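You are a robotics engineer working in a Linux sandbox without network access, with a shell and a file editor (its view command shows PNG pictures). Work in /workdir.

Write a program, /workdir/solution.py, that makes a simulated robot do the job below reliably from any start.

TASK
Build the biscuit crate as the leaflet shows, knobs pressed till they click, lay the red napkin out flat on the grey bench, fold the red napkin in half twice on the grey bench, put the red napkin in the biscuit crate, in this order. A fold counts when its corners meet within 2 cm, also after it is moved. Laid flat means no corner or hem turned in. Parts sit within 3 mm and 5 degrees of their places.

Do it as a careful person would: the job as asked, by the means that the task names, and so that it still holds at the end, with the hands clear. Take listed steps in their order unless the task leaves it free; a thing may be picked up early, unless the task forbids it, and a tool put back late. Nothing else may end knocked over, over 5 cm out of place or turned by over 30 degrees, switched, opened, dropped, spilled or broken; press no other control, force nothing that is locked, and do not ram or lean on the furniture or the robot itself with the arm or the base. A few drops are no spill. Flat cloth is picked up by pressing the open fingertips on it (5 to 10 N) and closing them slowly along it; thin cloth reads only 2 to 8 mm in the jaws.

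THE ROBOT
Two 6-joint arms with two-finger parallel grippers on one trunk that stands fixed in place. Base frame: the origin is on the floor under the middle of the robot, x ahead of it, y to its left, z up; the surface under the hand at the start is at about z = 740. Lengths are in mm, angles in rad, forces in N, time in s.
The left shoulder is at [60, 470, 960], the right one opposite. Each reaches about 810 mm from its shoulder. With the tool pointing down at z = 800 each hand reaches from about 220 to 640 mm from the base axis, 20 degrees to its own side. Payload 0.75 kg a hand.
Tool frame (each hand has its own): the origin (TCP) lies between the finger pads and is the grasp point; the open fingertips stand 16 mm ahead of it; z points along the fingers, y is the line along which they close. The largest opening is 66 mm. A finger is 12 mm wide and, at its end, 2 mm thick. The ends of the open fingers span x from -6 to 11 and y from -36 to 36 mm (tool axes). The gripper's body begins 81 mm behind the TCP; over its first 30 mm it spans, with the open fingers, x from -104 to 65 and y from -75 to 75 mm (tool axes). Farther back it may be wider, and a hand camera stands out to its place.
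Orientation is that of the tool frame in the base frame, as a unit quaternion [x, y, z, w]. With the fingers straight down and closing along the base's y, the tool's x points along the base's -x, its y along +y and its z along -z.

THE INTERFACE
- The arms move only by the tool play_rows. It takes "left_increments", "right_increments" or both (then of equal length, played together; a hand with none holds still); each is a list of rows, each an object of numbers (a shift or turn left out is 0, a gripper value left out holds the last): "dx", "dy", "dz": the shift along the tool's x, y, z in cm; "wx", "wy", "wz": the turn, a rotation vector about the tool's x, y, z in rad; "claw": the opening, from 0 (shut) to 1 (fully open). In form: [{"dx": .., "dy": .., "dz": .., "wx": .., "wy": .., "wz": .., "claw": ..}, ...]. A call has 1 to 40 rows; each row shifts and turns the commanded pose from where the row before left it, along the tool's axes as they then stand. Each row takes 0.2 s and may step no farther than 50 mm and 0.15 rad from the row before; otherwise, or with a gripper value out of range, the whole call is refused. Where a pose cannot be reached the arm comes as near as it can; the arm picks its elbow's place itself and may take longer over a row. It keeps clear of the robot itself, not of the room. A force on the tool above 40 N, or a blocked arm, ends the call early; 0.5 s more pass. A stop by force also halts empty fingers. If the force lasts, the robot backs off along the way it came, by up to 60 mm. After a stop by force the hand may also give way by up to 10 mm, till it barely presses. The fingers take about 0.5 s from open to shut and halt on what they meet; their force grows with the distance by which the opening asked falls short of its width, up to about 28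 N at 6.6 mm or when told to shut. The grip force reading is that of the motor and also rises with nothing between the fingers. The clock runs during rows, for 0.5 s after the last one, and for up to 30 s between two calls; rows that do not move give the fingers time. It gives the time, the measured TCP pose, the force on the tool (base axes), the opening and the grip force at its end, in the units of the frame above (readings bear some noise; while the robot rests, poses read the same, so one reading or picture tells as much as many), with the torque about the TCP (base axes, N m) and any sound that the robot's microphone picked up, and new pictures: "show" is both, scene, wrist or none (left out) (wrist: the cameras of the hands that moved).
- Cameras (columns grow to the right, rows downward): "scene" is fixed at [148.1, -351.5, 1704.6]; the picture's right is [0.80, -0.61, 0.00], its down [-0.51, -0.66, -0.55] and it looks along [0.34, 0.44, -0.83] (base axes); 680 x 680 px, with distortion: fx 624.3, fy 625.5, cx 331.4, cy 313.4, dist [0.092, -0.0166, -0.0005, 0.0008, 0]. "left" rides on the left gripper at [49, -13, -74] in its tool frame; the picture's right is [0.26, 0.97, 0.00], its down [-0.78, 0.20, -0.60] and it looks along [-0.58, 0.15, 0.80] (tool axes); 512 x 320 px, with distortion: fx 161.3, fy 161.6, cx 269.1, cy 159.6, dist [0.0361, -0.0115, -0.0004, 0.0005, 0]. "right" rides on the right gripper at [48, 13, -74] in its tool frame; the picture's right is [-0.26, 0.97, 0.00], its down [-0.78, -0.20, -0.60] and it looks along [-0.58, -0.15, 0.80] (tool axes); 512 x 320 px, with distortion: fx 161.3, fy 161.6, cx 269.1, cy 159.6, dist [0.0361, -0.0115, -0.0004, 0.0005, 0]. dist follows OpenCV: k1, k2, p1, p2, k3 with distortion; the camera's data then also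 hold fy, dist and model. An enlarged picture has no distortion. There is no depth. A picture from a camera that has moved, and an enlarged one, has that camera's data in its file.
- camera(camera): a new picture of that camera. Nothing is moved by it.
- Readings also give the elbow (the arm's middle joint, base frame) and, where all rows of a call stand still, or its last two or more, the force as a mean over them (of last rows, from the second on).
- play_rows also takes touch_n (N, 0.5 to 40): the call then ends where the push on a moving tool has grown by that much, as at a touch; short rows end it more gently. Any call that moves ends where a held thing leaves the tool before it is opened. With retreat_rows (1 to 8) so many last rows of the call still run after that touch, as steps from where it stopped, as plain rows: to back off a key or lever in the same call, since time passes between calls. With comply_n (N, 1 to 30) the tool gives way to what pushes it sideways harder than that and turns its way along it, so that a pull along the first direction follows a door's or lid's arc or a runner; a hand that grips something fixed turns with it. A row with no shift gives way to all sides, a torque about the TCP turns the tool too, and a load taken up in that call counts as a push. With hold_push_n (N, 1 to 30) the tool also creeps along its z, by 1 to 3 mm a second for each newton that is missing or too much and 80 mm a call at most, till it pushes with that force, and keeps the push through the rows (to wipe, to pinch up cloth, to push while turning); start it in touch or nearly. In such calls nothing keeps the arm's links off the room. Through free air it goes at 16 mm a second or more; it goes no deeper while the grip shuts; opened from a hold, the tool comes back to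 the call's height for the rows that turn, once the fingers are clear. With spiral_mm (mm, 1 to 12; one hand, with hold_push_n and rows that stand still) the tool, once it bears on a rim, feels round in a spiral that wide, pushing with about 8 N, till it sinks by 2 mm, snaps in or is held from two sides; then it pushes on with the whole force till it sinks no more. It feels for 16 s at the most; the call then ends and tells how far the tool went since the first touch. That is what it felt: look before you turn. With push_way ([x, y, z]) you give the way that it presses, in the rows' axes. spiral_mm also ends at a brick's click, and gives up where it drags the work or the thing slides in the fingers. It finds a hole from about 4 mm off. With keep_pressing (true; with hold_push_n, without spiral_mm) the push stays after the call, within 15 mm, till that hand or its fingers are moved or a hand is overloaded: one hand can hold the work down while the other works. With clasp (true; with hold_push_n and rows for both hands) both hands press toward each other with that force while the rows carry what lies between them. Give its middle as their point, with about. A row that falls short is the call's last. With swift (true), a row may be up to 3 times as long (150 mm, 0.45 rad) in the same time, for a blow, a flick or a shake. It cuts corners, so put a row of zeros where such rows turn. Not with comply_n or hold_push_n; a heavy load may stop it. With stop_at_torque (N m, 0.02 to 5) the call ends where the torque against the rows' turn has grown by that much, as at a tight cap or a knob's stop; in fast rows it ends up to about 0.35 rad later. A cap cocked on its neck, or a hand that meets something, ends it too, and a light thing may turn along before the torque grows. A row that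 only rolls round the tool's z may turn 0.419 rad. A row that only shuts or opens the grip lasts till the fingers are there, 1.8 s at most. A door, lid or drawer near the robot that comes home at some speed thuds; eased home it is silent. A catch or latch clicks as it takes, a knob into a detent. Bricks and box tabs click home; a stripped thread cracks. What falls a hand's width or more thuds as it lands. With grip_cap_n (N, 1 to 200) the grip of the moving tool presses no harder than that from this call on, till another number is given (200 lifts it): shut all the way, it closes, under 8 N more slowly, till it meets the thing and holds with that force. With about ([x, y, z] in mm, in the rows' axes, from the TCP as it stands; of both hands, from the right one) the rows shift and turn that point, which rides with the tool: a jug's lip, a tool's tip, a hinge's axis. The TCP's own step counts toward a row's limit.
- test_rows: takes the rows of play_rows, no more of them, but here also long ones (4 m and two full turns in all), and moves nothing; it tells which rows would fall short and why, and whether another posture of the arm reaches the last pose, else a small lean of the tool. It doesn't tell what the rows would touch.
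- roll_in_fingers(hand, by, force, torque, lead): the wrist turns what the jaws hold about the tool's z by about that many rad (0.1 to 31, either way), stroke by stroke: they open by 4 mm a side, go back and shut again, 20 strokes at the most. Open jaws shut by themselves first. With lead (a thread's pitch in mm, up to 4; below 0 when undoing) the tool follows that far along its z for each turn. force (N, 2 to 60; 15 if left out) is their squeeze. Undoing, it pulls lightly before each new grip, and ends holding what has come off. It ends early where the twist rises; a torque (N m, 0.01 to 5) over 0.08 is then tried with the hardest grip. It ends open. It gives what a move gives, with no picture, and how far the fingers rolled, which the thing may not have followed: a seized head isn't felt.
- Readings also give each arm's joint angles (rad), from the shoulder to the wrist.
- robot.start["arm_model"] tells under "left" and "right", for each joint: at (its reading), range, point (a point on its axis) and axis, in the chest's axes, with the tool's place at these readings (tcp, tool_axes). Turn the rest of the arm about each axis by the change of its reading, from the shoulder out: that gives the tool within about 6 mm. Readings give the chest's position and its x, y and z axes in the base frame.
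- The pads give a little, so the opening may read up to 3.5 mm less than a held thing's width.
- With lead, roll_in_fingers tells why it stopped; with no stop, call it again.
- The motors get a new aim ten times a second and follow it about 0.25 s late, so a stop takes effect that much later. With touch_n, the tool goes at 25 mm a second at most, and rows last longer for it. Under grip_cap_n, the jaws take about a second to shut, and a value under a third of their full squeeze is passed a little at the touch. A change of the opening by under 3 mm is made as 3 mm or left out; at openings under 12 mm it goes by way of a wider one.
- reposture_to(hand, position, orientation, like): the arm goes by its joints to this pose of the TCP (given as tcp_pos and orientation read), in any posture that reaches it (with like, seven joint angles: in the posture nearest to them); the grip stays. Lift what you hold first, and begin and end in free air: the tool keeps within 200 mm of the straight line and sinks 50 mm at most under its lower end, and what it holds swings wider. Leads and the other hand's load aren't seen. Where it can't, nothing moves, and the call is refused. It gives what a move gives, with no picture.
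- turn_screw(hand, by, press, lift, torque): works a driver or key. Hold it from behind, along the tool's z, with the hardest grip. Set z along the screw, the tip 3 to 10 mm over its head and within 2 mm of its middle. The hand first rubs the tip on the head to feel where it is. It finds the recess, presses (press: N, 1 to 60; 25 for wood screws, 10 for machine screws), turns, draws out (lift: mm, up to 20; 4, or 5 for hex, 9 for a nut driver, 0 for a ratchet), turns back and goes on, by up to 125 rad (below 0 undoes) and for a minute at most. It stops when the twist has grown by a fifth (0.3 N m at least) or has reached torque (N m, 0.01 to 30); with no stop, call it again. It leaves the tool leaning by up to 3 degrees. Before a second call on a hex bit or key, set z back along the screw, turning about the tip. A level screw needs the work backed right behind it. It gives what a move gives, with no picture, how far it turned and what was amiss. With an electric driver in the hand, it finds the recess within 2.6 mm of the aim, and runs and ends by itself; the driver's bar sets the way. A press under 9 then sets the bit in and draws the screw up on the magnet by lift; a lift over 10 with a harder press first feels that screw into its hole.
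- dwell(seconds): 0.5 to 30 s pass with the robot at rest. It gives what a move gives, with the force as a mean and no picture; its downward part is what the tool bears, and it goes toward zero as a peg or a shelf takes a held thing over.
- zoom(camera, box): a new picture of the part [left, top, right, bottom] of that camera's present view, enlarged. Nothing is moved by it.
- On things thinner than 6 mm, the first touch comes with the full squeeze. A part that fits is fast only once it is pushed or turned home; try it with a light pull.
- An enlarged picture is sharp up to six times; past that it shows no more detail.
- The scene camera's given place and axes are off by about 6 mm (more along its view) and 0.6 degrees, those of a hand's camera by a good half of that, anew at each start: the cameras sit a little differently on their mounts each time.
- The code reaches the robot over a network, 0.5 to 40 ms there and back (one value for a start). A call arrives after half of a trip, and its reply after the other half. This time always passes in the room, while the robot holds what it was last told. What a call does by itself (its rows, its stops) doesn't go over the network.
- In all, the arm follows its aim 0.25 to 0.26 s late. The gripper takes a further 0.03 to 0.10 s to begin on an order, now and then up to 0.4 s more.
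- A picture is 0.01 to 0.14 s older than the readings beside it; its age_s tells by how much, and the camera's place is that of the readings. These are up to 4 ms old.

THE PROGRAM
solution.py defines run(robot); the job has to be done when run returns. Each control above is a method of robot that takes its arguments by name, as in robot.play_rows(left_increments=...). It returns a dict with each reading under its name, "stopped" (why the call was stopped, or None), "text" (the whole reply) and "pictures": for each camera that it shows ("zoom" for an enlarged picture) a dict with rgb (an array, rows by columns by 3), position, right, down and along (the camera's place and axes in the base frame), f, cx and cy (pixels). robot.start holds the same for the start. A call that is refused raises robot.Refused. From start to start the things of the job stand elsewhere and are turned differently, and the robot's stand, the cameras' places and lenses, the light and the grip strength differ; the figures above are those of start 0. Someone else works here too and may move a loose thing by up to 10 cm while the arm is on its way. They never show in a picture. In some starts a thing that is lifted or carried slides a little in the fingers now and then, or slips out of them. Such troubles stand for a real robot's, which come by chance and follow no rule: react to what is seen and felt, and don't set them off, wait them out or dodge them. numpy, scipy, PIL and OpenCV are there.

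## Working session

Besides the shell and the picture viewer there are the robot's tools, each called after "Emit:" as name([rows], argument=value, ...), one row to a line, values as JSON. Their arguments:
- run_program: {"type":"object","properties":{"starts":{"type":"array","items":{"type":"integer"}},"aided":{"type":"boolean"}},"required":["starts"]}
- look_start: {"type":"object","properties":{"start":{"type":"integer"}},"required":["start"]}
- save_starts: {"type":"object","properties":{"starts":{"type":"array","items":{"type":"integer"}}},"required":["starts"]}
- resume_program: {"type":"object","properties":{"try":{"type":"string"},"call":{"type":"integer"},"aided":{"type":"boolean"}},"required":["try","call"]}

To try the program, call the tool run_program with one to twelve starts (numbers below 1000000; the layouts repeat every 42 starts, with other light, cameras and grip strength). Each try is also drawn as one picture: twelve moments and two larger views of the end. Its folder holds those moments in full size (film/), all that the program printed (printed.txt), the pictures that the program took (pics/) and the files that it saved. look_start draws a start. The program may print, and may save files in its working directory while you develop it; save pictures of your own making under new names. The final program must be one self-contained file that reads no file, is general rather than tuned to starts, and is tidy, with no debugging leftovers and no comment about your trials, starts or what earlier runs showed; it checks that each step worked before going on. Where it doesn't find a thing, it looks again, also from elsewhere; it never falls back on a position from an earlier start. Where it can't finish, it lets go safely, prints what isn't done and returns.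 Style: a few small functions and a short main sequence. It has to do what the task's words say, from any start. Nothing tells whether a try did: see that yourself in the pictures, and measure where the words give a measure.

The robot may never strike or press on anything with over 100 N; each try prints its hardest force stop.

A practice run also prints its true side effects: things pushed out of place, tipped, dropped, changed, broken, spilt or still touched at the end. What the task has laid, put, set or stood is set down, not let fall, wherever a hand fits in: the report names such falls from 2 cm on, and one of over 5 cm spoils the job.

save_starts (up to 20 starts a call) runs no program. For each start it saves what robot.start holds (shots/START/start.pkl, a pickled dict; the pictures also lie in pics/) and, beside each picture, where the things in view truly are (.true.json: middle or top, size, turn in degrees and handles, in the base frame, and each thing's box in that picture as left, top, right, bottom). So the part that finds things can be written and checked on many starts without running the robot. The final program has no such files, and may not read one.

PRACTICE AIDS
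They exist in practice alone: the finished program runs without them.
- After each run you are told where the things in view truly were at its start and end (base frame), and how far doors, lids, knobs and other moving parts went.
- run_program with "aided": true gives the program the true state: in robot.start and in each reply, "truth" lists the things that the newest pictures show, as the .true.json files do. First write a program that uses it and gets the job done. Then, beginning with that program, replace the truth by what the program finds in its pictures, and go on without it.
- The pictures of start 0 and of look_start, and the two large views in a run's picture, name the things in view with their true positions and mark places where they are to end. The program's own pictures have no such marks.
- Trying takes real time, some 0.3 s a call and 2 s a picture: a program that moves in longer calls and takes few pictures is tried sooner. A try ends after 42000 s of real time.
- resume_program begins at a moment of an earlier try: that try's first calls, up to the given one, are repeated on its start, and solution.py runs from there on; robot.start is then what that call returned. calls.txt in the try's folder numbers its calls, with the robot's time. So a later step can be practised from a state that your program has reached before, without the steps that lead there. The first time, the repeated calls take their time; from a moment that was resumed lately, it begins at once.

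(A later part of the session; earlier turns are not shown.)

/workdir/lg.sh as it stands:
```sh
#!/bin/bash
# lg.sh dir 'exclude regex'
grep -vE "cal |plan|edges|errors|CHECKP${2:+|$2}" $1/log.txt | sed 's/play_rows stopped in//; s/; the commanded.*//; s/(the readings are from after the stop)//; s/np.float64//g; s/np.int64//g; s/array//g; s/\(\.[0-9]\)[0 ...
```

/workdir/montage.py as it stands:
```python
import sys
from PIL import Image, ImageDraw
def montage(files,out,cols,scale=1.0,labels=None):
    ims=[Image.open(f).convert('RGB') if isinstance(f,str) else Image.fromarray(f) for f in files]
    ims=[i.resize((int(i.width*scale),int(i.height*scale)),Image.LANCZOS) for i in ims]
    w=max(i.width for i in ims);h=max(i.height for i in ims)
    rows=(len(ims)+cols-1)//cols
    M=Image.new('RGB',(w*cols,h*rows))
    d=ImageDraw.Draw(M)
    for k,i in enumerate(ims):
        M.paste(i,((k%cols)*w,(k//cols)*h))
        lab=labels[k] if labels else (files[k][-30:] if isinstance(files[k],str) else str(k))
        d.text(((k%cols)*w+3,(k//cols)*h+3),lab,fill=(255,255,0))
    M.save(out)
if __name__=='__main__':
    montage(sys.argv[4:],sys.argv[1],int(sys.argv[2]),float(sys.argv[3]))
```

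```bash
cd /workdir; ls runs | tail -30; ./lg.sh runs/085_start1 'plan|edges|straddle' | head -220
```

```text
057_start3
058_start3
059_start3
060_start3
061_start3
062_start3
063_start3
064_start3
065_start3
066_start3
067_start3
068_start3
069_start3
070_start3
071_start3
072_start3
073_start3
074_start3
075_start3
076_start3
077_start3
078_start3
079_start3
080_start3
081_start3
082_start3
083_start3
084_start1
084_start5
085_start1
   0 #0 PARAMS {'from': '084_start1/swapped.pkl'}
   0 #211 ==== step 0
 221 #215    NAP round [[753, -318, 741], [562, -413, 744], [655, -437, 796], [661, -329, 741]] 0.21 808.00
 221 #215    squares 4 area 0.18
 221 #215 CORNERS [(0.2, ([ 694., -499.]), 64, (3))]
 221 #215 take best 3.16 right (([ 562.1, -409.2,  741. ]), -9.0)
 244 #225    STOP  row 13 (right hand): the held thing left the tool
 247 #227   SCOOPED 37.98 [2.3] [2.3] [1.6]
 278 #233    NAP kite [[484, -7, 742], [577, -216, 873], [498, -41, 743], [368, 69, 741]] 0.38 882.00
 281 #236 runs [(99.0), 130]
 281 #236 take best 1.71 left (([476.6,  13.5, 741. ]), -120.0)
 308 #246    STOP  row 9 (left hand): the held thing left the tool
 311 #248   SCOOPED 35.20 [2.9] [2.9] [3.5]
 344 #254    NAP tri [[594, 132, 776], [600, -138, 769], [510, 67, 751], [499, 150, 747]] 0.33 785.00
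 349 #259 apex [456.4 134.  741. ] []
 349 #259 take best 5.57 left (([456.4, 134. , 741. ]), 0)
 371 #269    STOP  row 9 (left hand): the held thing left the tool
 373 #270    STOP  row 3 (left hand): the held thing left the tool
 376 #272   SCOOPED 33.11 [2.3] [2.3] [2.3]
 390 #276    NAP hang2 [[712, 80, 911], [653, -145, 1055], [687, -57, 776], [637, 191, 960]] 0.20 1068.00
 406 #284    NAP round [[461, 80, 746], [316, -171, 747], [578, -30, 741], [352, 196, 741]] 0.54 778.00
 406 #284    squares 30 area 0.54
 406 #284 CORNERS [(0.09, ([577., -20.]), 132, (0)), (0.16, ([350., 206.]), -132, (1)), (0.17, ([ 318., -180.]), 12, (0))]
 406 #284 take best 1.71 left (([333.1, 186.7, 741. ]), -42.0)
 430 #294    STOP  row 8 (left hand): the force on the tool passed its limit at 50 N 
 433 #296   SCOOPED 33.52 [2.3] [2.3] [1.3]
 461 #302    NAP kite [[456, 54, 744], [421, -60, 752], [557, 39, 742], [600, 192, 852]] 0.25 869.00
 464 #305 runs []
 464 #305 take best inf None None
 470 #308 runs []
 470 #308 take best inf None None
 485 #315    NAP round [[457, 53, 744], [424, -58, 750], [557, 38, 741], [534, 221, 781]] 0.28 788.00
 485 #315    squares 13 area 0.30
 485 #315 CORNERS [(0.17, ([404., -54.]), 24, (0))]
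 485 #315 take best 2.11 right (([428.3, -42.9, 741. ]), 113.9)
 511 #326   SCOOPED 37.39 [4.0] [2.3] [4.6]
 529 #331    NAP kite [[537, -95, 746], [581, -214, 882], [409, -82, 747], [379, 72, 760]] 0.35 882.00
 532 #334 runs [(111.9), (6.3)]
 532 #334 take best 2.01 left (([441.9, -12.2, 741. ]), 41.9)
 560 #345    STOP  row 3 (left hand): the held thing left the tool
 562 #346   SCOOPED 34.31 [2.1] [2.1] [20.0]
 569 #348    STOP  row 24 (right hand): the held thing left the tool
 578 #350    STOP  row 18 (left hand): the held thing left the tool
 592 #353    NAP tri [[485, 47, 741], [591, -152, 789], [451, 43, 742], [541, 64, 753]] 0.31 796.00
 598 #358 apex [442.6  32.  741. ] [(0.09, ([434.,  47.]))]
 598 #358 take best 0.95 left (([442.5,  22.3, 741. ]), 17.9)
 622 #368    STOP  row 9 (left hand): the held thing left the tool
 623 #369   JAM left 8.20
 628 #372    STOP  row 5 (left hand): the held thing left the tool
 629 #373   SCOOPED 35.86 [2.9] [1.9] [25.7]
 637 #376    NAP hang2 [[679, -172, 780], [644, -152, 1072], [636, 132, 1069], [696, 126, 769]] 0.12 1072.00
 653 #384    NAP round [[600, -169, 744], [294, -162, 753], [284, 131, 760], [589, 147, 759]] 0.86 764.00
 653 #384    squares 56 area 0.92
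 653 #384 CORNERS [(0.12, ([590., 162.]), -176, (3)), (0.18, ([ 598., -164.]), 88, (2)), (0.19, ([ 278., -151.]), 0, (0)), (0.2, ([278., 150.]), -84, (0))]
 653 #384 take hem -0.86 [(([281.2, 124.6, 741. ]), 5.9), (([ 278.5, -125. ,  741. ]), 0.0)]
 681 #397   JAM right 12.20
 684 #399   JAM right 12.40
 687 #401   JAM right 12.40
 692 #404    STOP  row 4 (left hand): the held thing left the tool
 693 #405   SCOOPED 30.00 [2.7, 11.8] [1.7, 12.0] [26.2, 25.1]
 700 #408    NAP hang2 [[667, -138, 748], [650, -165, 1042], [644, 154, 1058], [689, 114, 779]] 0.11 1068.00
 716 #416    NAP round [[630, -150, 744], [321, -167, 741], [307, 149, 762], [531, 147, 758]] 0.82 767.00
 716 #416    squares 46 area 0.87
 716 #416 CORNERS [(0.14, ([529., 164.]), -148, (3)), (0.17, ([295., 162.]), -96, (0)), (0.18, ([ 631., -144.]), 96, (2))]
 716 #416 take hem inf [(([542.8, 142. , 741. ]), -148.0), (([ 628.3, -117.6,  741. ]), -174.0)]
 716 #416 take best 1.06 left (([507. , 150.2, 741. ]), -58.0)
 743 #426    STOP  row 12 (left hand): the held thing left the tool
 746 #428   SCOOPED 33.44 [2.1] [2.1] [1.5]
 773 #434    NAP kite [[451, 34, 745], [410, -110, 748], [447, 98, 741], [583, 193, 882]] 0.45 882.00
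 776 #437 runs [(81.9), 130]
 776 #437 take best 1.15 right (([369.9,  30.2, 741. ]), 7.9)
 802 #448   SCOOPED 36.21 [2.1] [2.3] [1.6]
 835 #454    NAP tri [[352, 11, 741], [542, -95, 758], [536, -98, 754], [593, 136, 793]] 0.53 793.00
 842 #459 apex [345.5  23.  741. ] [(0.15, ([337.,  22.]))]
 842 #459 take best 1.04 right (([351.5,  -0.1, 741. ]), 33.9)
 867 #469    STOP  row 13 (right hand): the held thing left the tool
 870 #471   SCOOPED 37.05 [2.7] [2.3] [1.4]
 884 #475    NAP hang2 [[637, -123, 1052], [640, -159, 800], [693, -14, 846], [658, 142, 1068]] 0.12 1072.00
 900 #483    NAP round [[281, -146, 741], [559, -174, 741], [559, 13, 747], [327, 118, 761]] 0.66 775.00
 900 #483    squares 37 area 0.70
 900 #483 CORNERS [(0.16, ([290., 122.]), -72, (0)), (0.19, ([571.,  83.]), 172, (1))]
 900 #483 take hem inf None
 900 #483 take best 1.67 left (([298.5,  97.3, 741. ]), 17.9)
 927 #494   SCOOPED 33.10 [3.6] [3.4] [7.7]
 956 #500    NAP kite [[532, 93, 741], [500, -43, 741], [607, 70, 741], [586, 167, 867]] 0.26 887.00
 959 #503 runs []
 959 #503 take best inf None None
 966 #506 runs []
 966 #506 take best inf None None
 985 #513    NAP round [[533, 94, 741], [502, -38, 741], [608, 70, 741], [598, 241, 797]] 0.28 797.00
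 985 #513    squares 13 area 0.32
 985 #513 CORNERS [(0.14, ([610.,  78.]), 104, (0)), (0.19, ([529., -34.]), 72, (0))]
 985 #513 take best 3.79 left (([587.5, 280.9, 741. ]), -54.0)
1009 #523   JAM left 7.30
1017 #525   JAM left 7.10
1024 #527   JAM left 7.80
1029 #530   SCOOPED 35.24 [3.1] [2.9] [5.3]
1052 #534    STOP  row 11 (left hand): the held thing left the tool
1058 #536    NAP kite [[548, 96, 767], [617, 29, 749], [469, 134, 741], [554, 219, 899]] 0.19 899.00
1061 #539 runs []
1061 #539 take best inf None None
1066 #542 runs []
1066 #542 take best inf None None
1081 #549    NAP round [[564, 105, 758], [619, 29, 748], [457, 150, 752], [585, 284, 741]] 0.25 790.00
1081 #549    squares 13 area 0.28
1081 #549 CORNERS [(0.11, ([444., 162.]), -88, (0)), (0.15, ([542., 296.]), -96, (0)), (0.18, ([596., 296.]), -176, (3)), (0.2, ([638.,  53.]), 108, (0))]
1081 #549 take best 0.65 left (([469.5, 163.4, 741. ]), -88.0)
1104 #559    STOP  row 10 (left hand): the held thing left the tool
1106 #560    STOP  row 3 (left hand): the held thing left the tool
1110 #562   SCOOPED 30.75 [2.3] [2.1] [26.3]
1129 #567    NAP kite [[492, 25, 741], [518, 31, 757], [563, 208, 890], [601, 178, 741]] 0.26 890.00
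1132 #570 runs []
1132 #570 take best inf None None
1137 #573 runs []
1137 #573 take best inf None None
1151 #580    NAP round [[492, 25, 741], [521, 33, 758], [545, 234, 748], [602, 178, 741]] 0.29 789.00
1151 #580    squares 12 area 0.32
1151 #580 CORNERS [(0.19, ([530., 250.]), -108, (0))]
1151 #580 take best 2.80 left (([555.2, 241.5, 741. ]), -108.0)
1162 #587    NAP round [[492, 25, 741], [521, 33, 758], [545, 234, 748], [602, 178, 741]] 0.29 789.00
1162 #587    squares 12 area 0.32
1162 #587 CORNERS [(0.19, ([530., 250.]), -108, (0))]
1162 #587 take best 2.72 left (([522.5, 224.8, 741. ]), -18.0)
1188 #598    STOP  row 6 (left hand): the held thing left the tool
1189 #599   SCOOPED 35.17 [5.0] [1.9] [25.9]
1217 #605    NAP kite [[458, -37, 741], [469, 44, 753], [586, 190, 875], [610, 96, 742]] 0.21 875.00
1220 #608 runs []
1220 #608 take best inf None None
1226 #611 runs []
1226 #611 take best inf None None
1241 #618    NAP round [[459, -37, 741], [469, 37, 752], [587, 197, 781], [613, 96, 742]] 0.22 803.00
1241 #618    squares 7 area 0.24
1241 #618 CORNERS [(0.16, ([452., -31.]), 12, (2))]
1241 #618 take best 2.26 right (([477.9, -25.6, 741. ]), 101.9)
1265 #628    STOP  row 13 (right hand): the held thing left the tool
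1268 #630   SCOOPED 37.80 [2.3] [2.3] [1.3]
1294 #636    NAP kite [[562, -234, 864], [558, -66, 745], [426, 121, 741], [480, -107, 741]] 0.27 874.00
1298 #639 runs [(64.2), (18.8)]
1298 #639 take best 3.59 left (([396.9,  51.9, 741. ]), -22.0)
1324 #649    STOP  row 12 (left hand): the held thing left the tool
1327 #651   SCOOPED 33.62 [2.1] [2.1] [0.6]
1360 #657    NAP tri [[583, -174, 778], [381, -29, 747], [554, 90, 742], [454, 43, 753]] 0.45 793.00
1366 #662 apex [377.7 -20.4 741. ] [(0.2, ([367., -12.]))]
1366 #662 take best 3.55 left (([385.7, -29.6, 741. ]), 45.9)
1392 #673   SCOOPED 35.15 [3.4] [2.3] [3.9]
1406 #677    NAP hang2 [[638, -126, 1060], [663, 131, 1059], [709, 176, 790], [723, -122, 807]] 0.15 1072.00
1422 #685    NAP round [[311, -173, 763], [302, 123, 741], [584, 196, 741], [609, -126, 758]] 0.91 763.00
1422 #685    squares 62 area 0.94
1422 #685 CORNERS [(0.08, ([578., 204.]), -172, (0)), (0.18, ([ 618., -116.]), 100, (3)), (0.2, ([ 310., -164.]), 12, (1))]
1422 #685 take hem inf [(([582.1, 178.8, 741. ]), -172.0), (([613. , -90.9, 741. ]), -170.0)]
1422 #685 take best 0.36 left (([552.8, 200.9, 741. ]), -82.0)
1450 #696   SCOOPED 35.38 [2.3] [2.3] [1.8]
1469 #701    NAP kite [[364, -130, 763], [460, 54, 752], [603, 189, 863], [488, 46, 741]] 0.45 877.00
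1472 #704 runs []
1472 #704 take best inf None None
1481 #707 runs []
1481 #707 take best inf None None
1498 #714    NAP round [[365, -130, 763], [459, 54, 752], [634, 209, 741], [488, 46, 740]] 0.49 767.00
1498 #714    squares 27 area 0.50
1498 #714 CORNERS [(0.13, ([640., 239.]), 168, (0)), (0.2, ([ 352., -116.]), 0, (0))]
1498 #714 take best 1.33 left (([614.6, 244.4, 741. ]), -102.0)
1510 #721    NAP round [[365, -130, 763], [459, 54, 752], [634, 209, 741], [488, 46, 740]] 0.49 767.00
1510 #721    squares 27 area 0.50
1510 #721 CORNERS [(0.13, ([640., 239.]), 168, (0))]
1510 #721 take best 1.45 left (([614.6, 244.4, 741. ]), -102.0)
1520 #725 FAILED the napkin is not laid flat
```

```bash
cd /workdir; cat lib/c_eye.py lib/i_find.py lib/j_crate.py; cat exp/e9.py; cat mk.sh lg.sh lastn.sh show.py fake.py
```

```text
# ---------------------------------------------------------------- cameras

def ramp(values, low, high):
    return np.clip((values - low) / (high - low), 0, 1)


class Picture:
    """A picture and the pose of its camera (eye: x to the right, y down, z along the view)."""

    def __init__(self, data, white=(1.0, 1.0, 1.0)):
        self.rgb, self.white = np.asarray(data["rgb"]), white
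        self.f, self.centre = float(data["f"]), np.array([data["cx"], data["cy"]], float)
        axes = np.column_stack([data["right"], data["down"], data["along"]])
        self.eye = frame(data["position"], Rotation.from_matrix(axes).as_matrix())
        self.size = np.array(self.rgb.shape[1::-1])
        self.smooth = cv2.GaussianBlur(self.rgb.astype(np.float32), (0, 0), 0.8)
        logs = np.log(self.smooth / np.float32(white) + 4)
        self.redness, self.warmth = logs[..., 0] - logs[..., 1], logs[..., 0] - logs[..., 2]
        self.known = {}

    def likeness(self, colour):
        """For each pixel, from 0 to 1, how much it looks like a part of this colour."""
        if colour not in self.known:
            red, warm, light = self.redness, self.warmth, self.smooth.max(2)
            self.known[colour] = {
                "red": lambda: ramp(red, 0.35, 0.6) * ramp(warm - red, 0.35, 0.2),
                "pink": lambda: ramp(red, 0.06, 0.14) * ramp(warm - red, 0.3, 0.2),
                "green": lambda: ramp(-red, 0.12, 0.3),
                "wood": lambda: ramp(warm, 0.12, 0.28) * ramp(red, 0.45, 0.33) * ramp(red, -0.05, 0.0),
                "cream": lambda: ramp(warm, 0.04, 0.12) * ramp(warm, 0.5, 0.32) * ramp(red, 0.17, 0.09) * ramp(red, -0.1, -0.04),
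                "brown": lambda: ramp(red, 0.17, 0.28) * ramp(red, 0.75, 0.6) * ramp(warm - red, 0.03, 0.1),
                "robot": lambda: ramp(light, 70, 45) * ramp(np.abs(warm) + np.abs(red), 0.3, 0.15),
            }[colour]().astype(np.float32)
        return self.known[colour]

    def project(self, points, eye):
        local = apply(inv(eye), points)
        return self.centre + self.f * local[..., :2] / np.maximum(local[..., 2:], 1.0)

    def rays(self, pixels, eye):
        flat = (np.asarray(pixels, float) - self.centre) / self.f
        return unit(np.concatenate([flat, np.ones_like(flat[..., :1])], -1)) @ eye[:3, :3].T

    def on_level(self, pixels, eye, height):
        """Where the rays through the pixels meet a level plane."""
        rays = self.rays(pixels, eye)
        return eye[:3, 3] + rays * ((height - eye[2, 3]) / np.minimum(rays[..., 2:], -1e-3))

    def bench_colour(self):
        """The colour cast, taken from the grey bench."""
        grid = np.mgrid[:self.size[0]:4, :self.size[1]:4].reshape(2, -1).T
        spots, at = self.on_level(grid, self.eye, BENCH), (grid[:, 1], grid[:, 0])
        grey = (np.abs(self.redness[at]) < 0.15) & (np.abs(self.warmth[at] - 0.05) < 0.25) & (self.smooth[at].min(1) > 75)
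        on_bench = grey & np.all(np.abs(spots[:, :2] - [620, 50]) < [330, 520], axis=1)
        colours = self.smooth[at][on_bench if on_bench.sum() > 100 else grey]
        return np.median(colours / colours[:, 1:2], axis=0)


class Camera:
    """One of the three cameras; it takes enlarged pictures, which have no distortion."""

    def __init__(self, robot, name):
        data = robot.start["pictures"][name]
        self.robot, self.name, self.dist = robot, name, data.get("dist", [0, 0])
        self.first = Picture(data)
        self.white = self.first.bench_colour()

    def shoot(self, box=None):
        box = (0, 0, *self.first.size) if box is None else box
        return Picture(self.robot.zoom(camera=self.name, box=[int(v) for v in box])["pictures"]["zoom"], self.white)

    def box_round(self, points, eye, margin=0.15):
        """The box in the camera's view, of the view's own shape, that holds the points."""
        local, size = apply(inv(eye), points), self.first.size
        flat = local[:, :2] / np.maximum(local[:, 2:], 1.0)
        r2 = np.minimum((flat ** 2).sum(1, keepdims=True), 4)
        pixels = self.first.centre + self.first.f * flat * (1 + self.dist[0] * r2 + self.dist[1] * r2 ** 2)
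        pixels = np.clip(pixels, 0, size)
        half = np.clip((np.ptp(pixels, axis=0) / size).max() * (1 + 2 * margin), 1 / 6.5, 1) * size / 2
        middle = np.clip((pixels.min(0) + pixels.max(0)) / 2, half, size - half)
        return np.r_[middle - half, middle + half].round()


# ---------------------------------------------------------------- finding the parts

KIT = ((GREEN, -90, 8), (CREAM, -55, 8), (RED, -20, 8), (GREEN, 15, 8), (RAIL, 53, 20), (RAIL, 96, 20))   # as they stand on their board


def survey(cell):
    """Finds the base and the board of parts, and with them the scene camera's true place."""
    picture = cell.scene.shoot()
    base = Guess(frame([450, 100, BENCH]), BASE)
    parts = [Guess(frame([475, 400 + y, BENCH + z]), shape) for shape, y, z in KIT]
    rack = Guess(parts[1].T @ frame(17.5 * Y), RACK)
    scores = search(picture, picture.eye, [base], 250, range(-45, 45, 3)), search(picture, picture.eye, parts + [rack], 220, range(-30, 31, 3))
    cell.things = [base, *parts, rack]
    views = cell.views([base.corners, np.vstack([p.corners for p in parts])], trust=25)
    for reaches in (NEAR, CLOSE):
        base.expect(base.T, (8, 8, 0), (0, 0, 3))
        for part in parts:
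            part.expect(part.T, (8, 8, 0), (0.2, 0, 2))
        cell.fit(views, [base, *parts], reaches)
    rack.T = parts[1].T @ frame(17.5 * Y)
    cell.scene_eye = views[0][1].T
    draw('survey', views, cell.things[:-1], cell.things)
    log('survey', *scores, [round(t.share, 2) for t in cell.things], deg(gap(views[0][1].prior, views[0][1].T)))
    cell.base, cell.rack = base, rack
    cell.left.wall = max(cell.left.wall, parts[-1].T[1, 3] + 100)
    return parts


# ---------------------------------------------------------------- sides and rails

CRATE_AT = frame([398, 72, BENCH], turn(Z, -3))      # where the left arm reaches all of the crate
CARRY = BENCH + 165                                  # with the tool this high, what it carries clears the crate


def strain(q):
    """How awkward a posture is: near a joint's end, with the elbow stretched, or with the wrist straight."""
    room = np.minimum(q - LIMITS[:, 0], LIMITS[:, 1] - q)
    return 10 * np.maximum(0.25 - room, 0).sum() + 3 * max(1.0 - q[2], 0) + 6 * max(0.5 - abs(q[4]), 0) + 0.5 * (q[4] < 0) + 0.1 * abs(q[5])


def column(arm, T, top):
    """The strain of going straight down to T from the height top, and the posture up there."""
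    start = arm.posture(T)
    postures = None if start is None else arm.postures(line(T, shifted(T, (top - T[2, 3]) * Z), step=45), start)
    return (np.inf, None) if postures is None else (max(map(strain, [start] + postures)), postures[-1])


def swing_over(arm, T, top):
    cost, q = column(arm, T, top)
    if q is None:
        raise Failed(f"the {arm.side} arm cannot reach {T[:3, 3].round()}")
    arm.swing(shifted(T, (top - T[2, 3]) * Z), q)


def grip_height(part):
    return 35.0 if part.shape is RAIL else part.shape.corners[:, 2].max() - 9


def wall_holds(part):
    """The ways to hold a side or a rail in its middle, leaning along it, each with a cost."""
    return [((lean / 18) ** 2, frame(grip_height(part) * Z, turn(Y, lean) @ pointing_down(flip)) @ frame(-3 * X))
            for flip in (0, 180) for lean in range(-40, 41, 5)]


def cheapest(arm, ways):
    """Of ways (cost, tool pose at the start, at the end, ...), the one that is easiest for the arm."""
    def effort(way):
        (a, first), (b, last) = (column(arm, T, max(CARRY, T[2, 3] + 50)) for T in way[1:3])
        return way[0] + a + b + (0.3 * np.abs(first - last).max() if np.isfinite(a + b) else 0)
    cost, best = min(((effort(way), way) for way in ways), key=lambda pair: pair[0])
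    log('plan', cost, best[0])
    if not np.isfinite(cost):
        raise Failed(f"a part of the crate is out of the {arm.side} arm's reach")
    return best


def watch_from(cell, bearing):
    """Turns a hand's camera on the crate: the left one from the left, else the right one."""
    cell.watcher = cell.left if bearing > 0 else cell.right
    poses = [aimed(cell.watcher, cell.base.T[:3, 3] + 40 * Z, distance, bearing, elevation) for distance, elevation in ((400, 36), (450, 55), (560, 40))]
    cell.watcher.swing(next((T for T in poses if cell.watcher.posture(T) is not None), poses[0]))


def find_crate(cell):
    """Checks that the crate is where it was, and looks for it if it is not."""
    base, arm = cell.base, cell.watcher
    for attempt in range(4):
        before = base.expect(base.T, (8, 8, 0), (0, 0, 3)).T
        cell.fit(cell.views([base.corners], cell.arms if attempt > 1 else [arm], scene=attempt > 0), [base], (12,) + NEAR)
        log('crate', attempt, base.share, deg(gap(before, base.T))[[0, 1, 5]])
        if base.share > 0.3:
            return cell.place_crate(base.T)
        cell.place_crate(before)
        picture, eye = (arm.camera.shoot(), arm.eye(arm.joints)) if attempt == 1 else (cell.scene.shoot(), cell.scene_eye)
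        search(picture, eye, [base, *cell.built], 140, range(-45, 45, 3))
    raise Failed("the crate is not to be seen")


def crate_holds(cell):
    """Where the crate, as far as it is built, can be held to draw it along."""
    if not cell.built:
        return [(0, frame([-PITCH, y, 45], pointing_down(yaw))) for y in (-PITCH, PITCH) for yaw in (0, 90, -90)]
    tops = {tuple(place[:2, 3]): (part, place) for part, place in cell.built.items() if part.shape is not KNOB}
    return [(cost, place @ hold) for part, place in tops.values() for cost, hold in wall_holds(part)]


def move_crate(cell, arm, goal):
    """Draws the crate over the bench, going past the goal by as much as it lags."""
    base = cell.base
    arrived = lambda: np.all(np.abs(gap(base.T, goal)[[0, 1, 5]]) < [9, 9, 0.1])
    for _ in range(4):
        log('move', deg(gap(base.T, goal))[[0, 1, 5]])
        if arrived():
            return
        hold = cheapest(arm, [(cost, base.T @ hold, goal @ hold, hold) for cost, hold in crate_holds(cell)])[3]
        swing_over(arm, base.T @ hold, CARRY + 15)
        arm.move(shifted(base.T @ hold, 60 * Z), width=46, rest=1)
        before = base.T
        find_crate(cell)
        if np.linalg.norm(gap(before, base.T)[:3]) < 8:
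            arm.move(base.T @ hold, step=8, rest=1)
            arm.grip(0, 4)
            rep(arm, 'post')
            for _ in range(4 if arm.width > 3 else 0):
                start = arm.goal @ inv(hold)
                arm.play([T @ hold for T in line(start, nudged(start, gap(base.T, goal) * [1, 1, 0, 0, 0, 1]), step=5)])
                cell.place_crate(frame((arm.pose @ inv(hold))[:3, 3] * [1, 1, 0] + BENCH * Z, goal[:3, :3]))
                find_crate(cell)
                log('  dragged', deg(gap(base.T, goal))[[0, 1, 5]], arm.force)
                if arrived():
                    break
            arm.relax()
            arm.grip(46)
        arm.rise(CARRY + 15)
        find_crate(cell)
    raise Failed("the crate does not come to where it is needed")


def take_part(cell, part, hold, opening):
    """Lifts a side or a rail off the board. Gives the tool's pose on it."""
    arm = cell.left
    swing_over(arm, part.T @ hold, CARRY)
    arm.move(shifted(part.T @ hold, 55 * Z), width=opening, rest=1)
    arm.settle()
    part.expect(part.T, (3, 3, 0), (0.2, 0, 1))
    views = cell.views([part.corners], [arm], scene=False)
    cell.fit(views, [part])
    draw('take', views, [part], cell.things)
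    log('take', part.share, deg(gap(part.prior, part.T)))
    arm.move(shifted(part.T @ hold, 35 * Z), part.T @ hold, step=8, rest=1)
    arm.grip(0, 4)
    rep(arm, 'shut')
    hold = inv(part.T) @ arm.pose
    hold[1, 3] = 0
    arm.move(shifted(arm.goal, 25 * Z), step=6)
    arm.rise(CARRY + 25)
    rep(arm, 'lifted')
    return hold


def watch_part(cell, part, hold):
    """Looks at the part in the left hand and at the crate. Gives the tool's pose on the part."""
    arm, base = cell.left, cell.base
    arm.read(cell.robot.dwell(seconds=0.5))
    if arm.width < 2.5:
        raise Failed("a part has slipped out of the fingers")
    part.expect(arm.pose @ inv(hold), (4, 1, 4), (0.7, 3, 0.7))
    base.expect(base.T, (3, 3, 0), (0, 0, 1))
    ends = [apply(part.T, block([x - 25, x + 25], [-20, 20], [-50, 40])) for x in (-105, 105)]
    views = cell.views(ends + [np.vstack([part.corners, base.corners])], [cell.right], scene=False)
    cell.fit(views, [part, base])
    cell.place_crate(base.T)
    draw('watch', views, [part, base], cell.things)
    log('  watch', part.share, base.share, 'part', deg(gap(part.prior, part.T)), 'base', deg(gap(base.prior, base.T))[[0, 1, 5]], 'err', gap(arm.goal, arm.pose)[:3], 'F', arm.force)
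    return inv(part.T) @ arm.pose


def misfit(part, seat):
    """How far each end of a side or a rail is from its place, in the place's axes."""
    ends = np.array([-PITCH * X, PITCH * X])
    return apply(inv(seat) @ part.T, ends) - ends


def wiggle(arm, radius, twist):
    T = arm.goal
    circles = [np.r_[radius * min(1, a / 540) * level(a), 0, 0, twist * np.sin(np.radians(0.6 * a))] for a in range(0, 1080, 45)]
    arm.play([nudged(T, step) for step in circles] + [T, T], lead=False)


def fit_part(cell, part, place, bearing):
    """Takes a side or a rail from the board and lowers it into its place (given in the base's frame)."""
    arm = cell.left
    opening, entry = (28, PEG_TOP - POST_TOP) if part.shape is RAIL else (20, POST_TOP - FLOOR)
    places = (place, place @ frame(R=turn(Z, 180)))
    hold, place = cheapest(arm, [(cost, part.T @ hold, cell.base.T @ p @ hold, hold, p) for cost, hold in wall_holds(part) for p in places])[3:]
    hold = take_part(cell, part, hold, opening)
    watch_from(cell, bearing)
    over = lambda up: shifted(cell.base.T @ place @ hold, up * Z)
    highest = lambda: misfit(part, cell.base.T @ place)[:, 2].max()
    swing_over(arm, over(0), max(CARRY, over(PEG_TOP - place[2, 3] + 35)[2, 3]))
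    for attempt in range(5):
        for up, step in ((PEG_TOP - place[2, 3] + 14, 8), (entry + 6, 4)):
            arm.move(over(arm.goal[2, 3] - over(0)[2, 3] - 5), over(up), step=step, rest=1)
            arm.settle()
            hold = watch_part(cell, part, hold)
            log('   misfit', up, misfit(part, cell.base.T @ place).ravel())
        arm.move(over(entry + 4), over(entry - 10), step=2, rest=2)
        hold = watch_part(cell, part, hold)
        log('   misfit in', misfit(part, cell.base.T @ place).ravel())
        if highest() > entry - 4.5:
            wiggle(arm, 2.5, 0.01)
            hold = watch_part(cell, part, hold)
            log('   misfit wiggled', misfit(part, cell.base.T @ place).ravel())
        if highest() <= entry - 4.5:
            arm.move(over(entry - 13), over(-4), step=4, rest=2)
            hold = watch_part(cell, part, hold)
            log('   misfit down', misfit(part, cell.base.T @ place).ravel())
            if highest() < 2.5:
                break
        arm.rise(over(PEG_TOP - place[2, 3] + 35)[2, 3], step=6)
    else:
        raise Failed("a side or a rail does not go into its place")
    arm.relax(1)
    arm.grip(opening + 4)
    arm.rise(CARRY)
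    cell.built[part] = place
    cell.place_crate(cell.base.T)


def build_walls(cell, parts):
    green, cream, red, other_green, rail, other_rail = parts
    for part, x, y in ((cream, 1, 0), (red, -1, 0), (green, 0, 1), (other_green, 0, -1), (rail, 0, 1), (other_rail, 0, -1)):
        log('== part', part.shape.colour, x, y)
        place = frame([x * PITCH, y * PITCH, POST_TOP if part.shape is RAIL else FLOOR], turn(Z, 90 * x))
        fit_part(cell, part, place, -70 if x < 0 else -110)


def run(robot):
    robot = Spy(robot)
    cell = Cell(robot); L, R = cell.arms
    park(R); park(L)
    parts = survey(cell)
    calibrate(cell, L, cell.base); park(L); calibrate(cell, R, cell.base)
    try:
        watch_from(cell, -110)
        move_crate(cell, L, CRATE_AT)
        build_walls(cell, parts)
        checkpoint(cell, 'walls')
        fit_knobs(cell)
    except Failed as e:
        log('FAILED', e); print('FAILED', e); return
    park(L)
    checkpoint(cell, 'knobs')
#!/bin/bash
# usage: mk.sh exp-file
cd /workdir; cat lib/[a-z]_*.py lib/dev.py "$@" > solution.py; python3 -c "import ast;ast.parse(open('solution.py').read())"
#!/bin/bash
# lg.sh dir 'exclude regex'
grep -vE "cal |plan|edges|errors|CHECKP${2:+|$2}" $1/log.txt | sed 's/play_rows stopped in//; s/; the commanded.*//; s/(the readings are from after the stop)//; s/np.float64//g; s/np.int64//g; s/array//g; s/\(\.[0-9]\)[0-9]\{4,\}/\1/g' | cut -c1-160
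#!/bin/bash
# lastn.sh N height 'grep pattern' 'picture pattern'
cd /workdir; ds=$(ls -d runs/*|tail -$1); fs=""
for d in $ds; do echo "== $d"; grep -E "$3" $d/log.txt | cut -c1-200; fs="$fs $(ls $d/[pv]0*.jpg | sort -t/ -k3.2 | grep -E "$4")"; done; python3 show.py $2 $fs
import sys, glob
from PIL import Image, ImageDraw
# show.py width file... : packs pictures in rows, scaled to a height
H=int(sys.argv[1]); W=1400
ims=[]
for f in sys.argv[2:]:
    i=Image.open(f).convert('RGB')
    if '_s_' in f: i=i.crop((130,130,600,600))
    k=min(H/i.height, W/i.width); i=i.resize((int(i.width*k),int(i.height*k)),Image.LANCZOS)
    ImageDraw.Draw(i).text((3,3),'/'.join(f.split('/')[-2:])[4:-4],fill=(0,0,255)); ims.append(i)
x=y=0; pos=[]
for i in ims:
    if x+i.width>W: x=0;y+=H
    pos.append((x,y)); x+=i.width
M=Image.new('RGB',(max(p[0]+i.width for p,i in zip(pos,ims)),y+H))
for p,i in zip(pos,ims): M.paste(i,p)
M.save('/workdir/tmp/m.jpg',quality=88); print(M.size)
exec(open('load.py').read())
class FakeRobot:
    start = pickle.load(open('shots/3/start.pkl','rb'))
cell = Cell(FakeRobot); L, R = cell.arms
cell.room_over = relief([])
```

```bash
cd /workdir; for d in runs/*; do if [ -f $d/log.txt ]; then s=$(stat -c %W $d); e=$(stat -c %Y $d/log.txt); echo "$d $(date -d @$s +%H:%M) $(( (e-s) )) s  sim $(tail -1 $d/log.txt | cut -c1-12)"; fi; done | awk 'NR<=30 || NR>86'; ls runs/084_start1 | head -40; nproc; free -g
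```

```text
runs/009_start3 17:27 -75976 s  sim   63 [{'name
runs/010_start29 17:27 -75824 s  sim   43  l p [4
runs/011_start1 17:27 -75107 s  sim  225 9 [0. 0
runs/011_start2 17:27 -75106 s  sim  226 9 [0. 0
runs/011_start5 17:27 -75111 s  sim  220 9 [0. 0
runs/012_start0 17:27 -74749 s  sim  195 [{'name
runs/012_start2 17:27 -74749 s  sim  195 [{'name
runs/012_start5 17:27 -74747 s  sim  197 [{'name
runs/013_start29 17:27 -74344 s  sim   52 #90 lif
runs/013_start5 17:27 -74228 s  sim  124 #190 pl
runs/014_start27 17:27 -73776 s  sim  151 #188 re
runs/014_start29 17:27 -73780 s  sim  141 #188 re
runs/014_start3 17:27 -73779 s  sim  144 #188 re
runs/015_start1 17:27 -72478 s  sim   78 #118 li
runs/015_start12 17:27 -72241 s  sim  220 #259 FA
runs/015_start5 17:27 -72462 s  sim   90 #131 FA
runs/015_start7 17:27 -72212 s  sim  259 #301 do
runs/016_start1 17:27 -68093 s  sim  326 #381 FA
runs/016_start12 17:27 -67863 s  sim  538 #572 FA
runs/016_start29 17:27 -67867 s  sim  470 #522 FA
runs/016_start5 17:27 -67983 s  sim  397 #470 FA
runs/017_start1 17:27 -56818 s  sim  601 #554 CH
runs/018_start1 17:27 -52946 s  sim  633 #585 CH
runs/019_start0 17:27 -51729 s  sim  159 #143 CH
runs/019_start17 17:27 -52054 s  sim  105 #124 cr
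runs/019_start3 17:27 -51833 s  sim  146 #143 CH
runs/020_start0 17:27 -50524 s  sim  248 #204 CH
runs/020_start17 17:27 -50675 s  sim  128 #140 cr
runs/020_start3 17:27 -50497 s  sim  232 #207 CH
runs/021_start3 17:27 -49502 s  sim  276 #238 CH
runs/078_start3 17:28 -3796 s  sim  762 #547 TR
runs/079_start3 17:28 -3665 s  sim  762 #547 TR
runs/080_start3 17:28 -3406 s  sim  773 #553  r
runs/081_start3 17:28 -3280 s  sim  773 #553  r
runs/082_start3 17:28 -3146 s  sim  773 #553  r
runs/083_start3 18:47 1621 s  sim  678 #472   
runs/084_start1 19:18 521 s  sim  308 #246 FA
runs/084_start5 19:18 240 s  sim  149 #163 FA
runs/085_start1 19:41 3778 s  sim 1520 #725 FA
aside.pkl
calls.txt
film
film.png
h0103_look.jpg
h0110_look.jpg
h0218_look.jpg
h0239_look.jpg
log.txt
pics
printed.txt
solution.py
swapped.pkl
v0005_survey.jpg
v0099_look.jpg
v0099_look.pkl
v0103_look.pkl
v0106_look.jpg
v0106_look.pkl
v0110_look.pkl
v0127_look.jpg
v0127_look.pkl
v0214_look.jpg
v0214_look.pkl
v0218_look.pkl
v0236_look.jpg
v0236_look.pkl
v0239_look.pkl
2
               total        used        free      shared  buff/cache   available
Mem:               3           0           3           0           0           3
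Swap:              0           0           0
```

```bash
cd /workdir; d=runs/085_start1; python3 show.py 340 $d/v0376* $d/v0383*.jpg $d/v0408* $d/v0415*.jpg $d/v0677* $d/v0684*.jpg $d/v0475* $d/v0482*.jpg
```

```text
(1360, 680)
```

View /workdir/tmp/m.jpg

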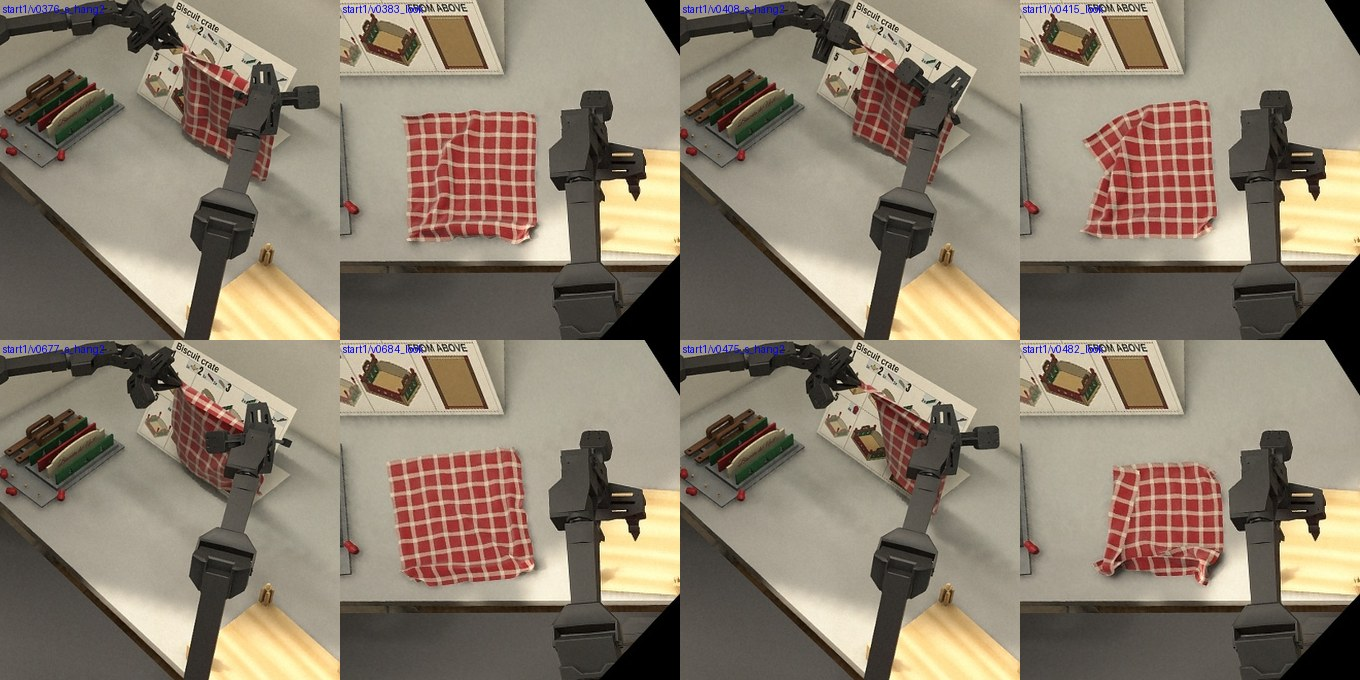

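```bash
cd /workdir; d=runs/085_start1; head -3 $d/calls.txt | cut -c1-400; for n in 343 344 345 346 268 269 270 271 272 368 369 370 371 372 373 597 598 599; do grep -E "^ *$n[^0-9]" $d/calls.txt | cut -c1-330; done; ls $d | grep -v '^[vh]0'
```

```text
1 1.8 s reposture_to
2 3.3 s reposture_to
3 3.3 s zoom
343 555.7 s play_rows
344 558.7 s play_rows
345 560.1 s play_rows
346 561.6 s play_rows
268 368.8 s play_rows
269 371.4 s play_rows
270 372.9 s play_rows
271 374.0 s play_rows
272 375.8 s play_rows
368 622.2 s play_rows
369 623.4 s play_rows
370 624.7 s play_rows
371 626.2 s play_rows
372 628.1 s play_rows
373 629.2 s play_rows
597 1185.9 s play_rows
598 1188.1 s play_rows
599 1188.8 s play_rows
calls.txt
film
film.png
log.txt
pics
printed.txt
solution.py
```

```bash
cd /workdir; grep -l grip_cap runs/*/solution.py exp/*.py lib*/*.py | head -30; grep -l swift runs/*/solution.py | head; ls exp; cat runs/085_start1/printed.txt | head; ls shots; cat load.py
```

```text
runs/028_start3/solution.py
runs/029_start3/solution.py
runs/030_start3/solution.py
runs/031_start3/solution.py
runs/033_start3/solution.py
runs/034_start3/solution.py
runs/035_start3/solution.py
runs/036_start3/solution.py
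runs/037_start3/solution.py
runs/038_start3/solution.py
runs/039_start3/solution.py
runs/040_start3/solution.py
runs/041_start3/solution.py
runs/042_start3/solution.py
runs/043_start3/solution.py
runs/044_start3/solution.py
runs/045_start3/solution.py
runs/046_start3/solution.py
runs/047_start3/solution.py
runs/048_start3/solution.py
runs/049_start3/solution.py
runs/050_start3/solution.py
runs/051_start3/solution.py
runs/052_start3/solution.py
runs/053_start3/solution.py
runs/054_start3/solution.py
runs/055_start3/solution.py
runs/056_start3/solution.py
runs/057_start3/solution.py
runs/058_start3/solution.py
cl.py
cl2.py
e1.py
e10.py
e2.py
e3.py
e4.py
e5.py
e6.py
e7.py
e8.py
e9.py
f1.py
f2.py
fp.py
fs.py
ft.py
g1.py
n1.py
n10.py
n11.py
n12.py
n13.py
n14.py
n2.py
n3.py
n4.py
n5.py
n6.py
n7.py
n8.py
n9.py
prelude.py
r1.py
r2.py
r3.py
r4.py
s1.py
s2.py
s3.py
s4.py
s5.py
s6.py
s7.py
s8.py
u0.py
u1.py
u2.py
u3.py
u4.py
u5.py
v1.py
w1.py
w2.py
z.py
z1.py
z2.py
z3.py
zz.py
FAILED the napkin is not laid flat
0
1
10
11
12
13
14
15
16
17
18
19
2
20
21
22
23
24
25
26
27
28
29
3
30
31
32
33
34
35
36
37
38
39
4
40
41
42
43
44
5
6
7
8
9
import glob
for _f in sorted(glob.glob('/workdir/lib/[a-z]_*.py')):
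    exec(compile(open(_f).read(), _f, 'exec'))
import pickle, json, time
from PIL import Image
from montage import montage
np.set_printoptions(precision=2, suppress=True, linewidth=200, legacy="1.25")
def pic_of(d,white=(1,1,1)):
    E=d['eye']
    return Picture(dict(rgb=d['rgb'],f=d['f'],cx=d['centre'][0],cy=d['centre'][1],right=E[:3,0],down=E[:3,1],along=E[:3,2],position=E[:3,3]),d.get('white',white))
def overlay(pic,eye,things,up=1,others=()):
    im=cv2.resize(pic.rgb,None,fx=up,fy=up,interpolation=cv2.INTER_CUBIC).copy()
    for t in things:
        pts,px,n,free=visible_edges(t,list(things)+list(others),pic,eye,False)
        for p,f in zip(px,free):
            x,y=(p*up).astype(int); im[y:y+1+(up>1),x:x+1+(up>1)]=(0,255,255) if f else (0,0,255)
    return im
def rectify(pic,eye,T,origin,u,v,ur,vr,k=12,grid=2):
    us=np.arange(ur[0],ur[1],1/k); vs=np.arange(vr[1],vr[0],-1/k)
    P=np.array(origin,float)+us[None,:,None]*np.array(u)+vs[:,None,None]*np.array(v)
    px=(pic.project(apply(T,P),eye)-0.5).astype(np.float32)
    im=cv2.remap(pic.rgb,px,None,cv2.INTER_CUBIC).copy()
    for a in range(int(np.ceil(ur[0])),int(ur[1])+1):
        if a%grid: continue
        x=int((a-ur[0])*k)
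        for b in range(int(np.ceil(vr[0])),int(vr[1])+1):
            if b%grid: continue
            y=int((vr[1]-b)*k); cv2.circle(im,(x,y),1 if (a%10==0 or b%10==0) else 0,(0,0,255),-1)
        if a%(5*grid)==0 or grid<=2 and a%4==0: cv2.putText(im,str(a),(x-8,im.shape[0]-4),0,0.35,(0,0,0),1)
    for b in range(int(np.ceil(vr[0])),int(vr[1])+1):
        if b%(5*grid)==0 or grid<=2 and b%4==0: cv2.putText(im,str(b),(1,int((vr[1]-b)*k)+3),0,0.35,(0,0,0),1)
    return im
def log(*a): print(*['%.2f' % x if isinstance(x, float) else x for x in a])
class NoCell: things=[]
def look_of(d): return Look(NoCell, pic_of(d), d['eye'])
```

```bash
cd /workdir; python3 - <<'E'
import json,glob,numpy as np
for s in sorted(int(d.split('/')[1]) for d in glob.glob('shots/*')):
    t=json.load(open(glob.glob(f'shots/{s}/pics/*scene.true.json')[0]))
    t=t if isinstance(t,list) else t.get('things',t)
    n=[x for x in t if 'napkin' in x['name']][0]
    b=[x for x in t if 'base' in x['name'] or x['name']=='biscuit crate']
    l=[x for x in t if 'leaflet' in x['name']]
    print(s,np.array(n['own_corners']).astype(int).tolist(),n['lies_open'],n['top_z'],'base',[np.round(x['centre'][:2]) for x in b[:1]],'leaf',[(np.round(x['centre']),x.get('yaw')) for x in l])
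print(n); print(l)
E
```

```text
0 [[441, -255, 740], [388, -229, 757], [434, -199, 771], [572, -304, 741]] 0.25 796.0 base [array([485., 131.])] leaf []
1 [[441, -255, 740], [388, -229, 757], [434, -199, 771], [572, -304, 741]] 0.25 796.0 base [array([428.,  26.])] leaf []
2 [[442, -255, 740], [388, -229, 757], [435, -199, 771], [572, -304, 741]] 0.25 796.0 base [array([460.,  90.])] leaf []
3 [[388, -284, 741], [329, -239, 754], [415, -145, 741], [532, -329, 741]] 0.35 805.0 base [array([493.,  64.])] leaf []
4 [[441, -255, 740], [388, -229, 757], [434, -199, 771], [572, -304, 741]] 0.25 796.0 base [array([402., 104.])] leaf []
5 [[441, -255, 740], [388, -229, 757], [434, -199, 771], [572, -304, 741]] 0.25 796.0 base [array([435.,  98.])] leaf [(array([765., 154., 873.]), -85.0)]
6 [[441, -255, 740], [388, -229, 757], [434, -199, 771], [572, -304, 741]] 0.25 796.0 base [array([427.,  42.])] leaf []
7 [[397, -250, 741], [331, -202, 741], [399, -81, 747], [529, -258, 743]] 0.35 790.0 base [array([476.,  62.])] leaf []
8 [[368, -260, 741], [331, -180, 741], [420, -91, 741], [509, -326, 741]] 0.34 799.0 base [array([453.,  37.])] leaf []
9 [[441, -255, 740], [388, -229, 757], [434, -199, 771], [572, -304, 741]] 0.25 796.0 base [array([463.,  80.])] leaf []
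10 [[389, -267, 741], [367, -227, 793], [409, -139, 741], [535, -332, 741]] 0.29 793.0 base [array([442.,  86.])] leaf []
11 [[399, -193, 741], [344, -123, 755], [399, -32, 741], [522, -210, 742]] 0.3 791.0 base [array([474., 113.])] leaf []
12 [[386, -296, 741], [393, -211, 791], [382, -202, 776], [509, -367, 741]] 0.25 796.0 base [array([414., 117.])] leaf []
13 [[441, -255, 740], [388, -229, 757], [434, -199, 771], [572, -304, 741]] 0.25 796.0 base [array([464.,  87.])] leaf []
14 [[391, -259, 740], [336, -200, 741], [387, -98, 741], [567, -285, 741]] 0.36 791.0 base [array([452.,  79.])] leaf []
15 [[395, -247, 741], [337, -183, 744], [445, -80, 741], [540, -299, 741]] 0.36 789.0 base [array([454., 101.])] leaf []
16 [[398, -285, 741], [368, -265, 769], [448, -151, 741], [533, -303, 741]] 0.29 806.0 base [array([457.,  93.])] leaf []
17 [[388, -244, 741], [343, -169, 750], [408, -83, 741], [542, -309, 741]] 0.35 796.0 base [array([476., 106.])] leaf []
18 [[398, -278, 741], [349, -212, 741], [450, -148, 741], [531, -289, 741]] 0.32 794.0 base [array([475.,  59.])] leaf []
19 [[373, -277, 741], [326, -198, 741], [430, -179, 741], [474, -373, 742]] 0.29 807.0 base [array([437., 102.])] leaf []
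20 [[442, -255, 740], [388, -229, 757], [435, -199, 771], [572, -304, 741]] 0.25 796.0 base [array([462.,  97.])] leaf []
21 [[392, -250, 741], [340, -194, 741], [408, -153, 749], [516, -311, 741]] 0.23 801.0 base [array([463., 107.])] leaf []
22 [[441, -255, 740], [388, -229, 757], [434, -199, 771], [572, -304, 741]] 0.25 796.0 base [array([481.,  47.])] leaf []
23 [[441, -255, 740], [388, -229, 757], [434, -199, 771], [572, -304, 741]] 0.25 796.0 base [array([407.,  86.])] leaf []
24 [[384, -259, 741], [335, -205, 750], [413, -91, 741], [501, -326, 742]] 0.32 807.0 base [array([417.,  35.])] leaf []
25 [[378, -234, 741], [424, -176, 775], [374, -151, 766], [507, -320, 741]] 0.28 804.0 base [array([408.,  79.])] leaf []
26 [[397, -292, 741], [324, -241, 741], [349, -167, 741], [556, -302, 741]] 0.31 802.0 base [array([446.,  95.])] leaf []
27 [[393, -251, 741], [334, -197, 741], [431, -51, 741], [556, -288, 743]] 0.38 787.0 base [array([496., 105.])] leaf []
28 [[442, -255, 740], [388, -229, 757], [435, -199, 771], [572, -304, 741]] 0.25 796.0 base [array([404.,  66.])] leaf []
29 [[394, -251, 741], [335, -190, 742], [381, -106, 741], [548, -275, 741]] 0.33 790.0 base [array([446.,  82.])] leaf []
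30 [[396, -261, 741], [343, -197, 741], [468, -113, 742], [535, -305, 741]] 0.36 793.0 base [array([470.,  69.])] leaf []
31 [[441, -255, 740], [388, -229, 757], [434, -199, 771], [572, -304, 741]] 0.25 796.0 base [array([446.,  48.])] leaf []
32 [[355, -265, 741], [327, -173, 745], [432, -129, 741], [509, -332, 741]] 0.34 792.0 base [array([493., 104.])] leaf []
33 [[395, -292, 741], [340, -270, 766], [474, -127, 741], [546, -357, 741]] 0.33 793.0 base [array([443.,  49.])] leaf []
34 [[441, -255, 740], [388, -229, 757], [434, -199, 771], [572, -304, 741]] 0.25 796.0 base [array([490.,  48.])] leaf []
35 [[441, -255, 740], [388, -229, 757], [434, -199, 771], [572, -304, 741]] 0.25 796.0 base [array([489.,  43.])] leaf []
36 [[403, -262, 741], [344, -197, 741], [428, -112, 741], [533, -303, 741]] 0.34 807.0 base [array([430.,  54.])] leaf []
37 [[441, -255, 740], [388, -229, 757], [434, -199, 771], [572, -304, 741]] 0.25 796.0 base [array([442.,  73.])] leaf []
38 [[361, -244, 740], [333, -154, 741], [446, -141, 741], [499, -302, 741]] 0.32 804.0 base [array([494., 142.])] leaf []
39 [[442, -255, 740], [388, -229, 757], [435, -199, 771], [572, -304, 741]] 0.25 796.0 base [array([436.,  73.])] leaf []
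40 [[370, -245, 741], [328, -189, 744], [424, -93, 757], [524, -291, 741]] 0.34 796.0 base [array([426.,  28.])] leaf []
41 [[400, -248, 741], [329, -202, 741], [418, -84, 741], [551, -245, 742]] 0.33 794.0 base [array([496., 184.])] leaf []
42 [[441, -255, 740], [388, -229, 757], [434, -199, 771], [572, -304, 741]] 0.25 796.0 base [array([485., 131.])] leaf []
43 [[441, -255, 740], [388, -229, 757], [434, -199, 771], [572, -304, 741]] 0.25 796.0 base [array([428.,  26.])] leaf []
44 [[441, -255, 740], [388, -229, 757], [434, -199, 771], [572, -304, 741]] 0.25 796.0 base [array([460.,  90.])] leaf []
{'name': 'red napkin', 'centre': [483.0, -229.0, 757.0], 'corners': [[393.0, -285.0, 749.0], [572.0, -304.0, 741.0], [598.0, -208.0, 741.0], [464.0, -126.0, 741.0]], 'top_z': 796.0, 'own_corners': [[441.0, -255.0, 740.0], [388.0, -229.0, 757.0], [434.0, -199.0, 771.0], [572.0, -304.0, 741.0]], 'lies_open': 0.25, 'box': [363, 439, 486, 535]}
[]
```

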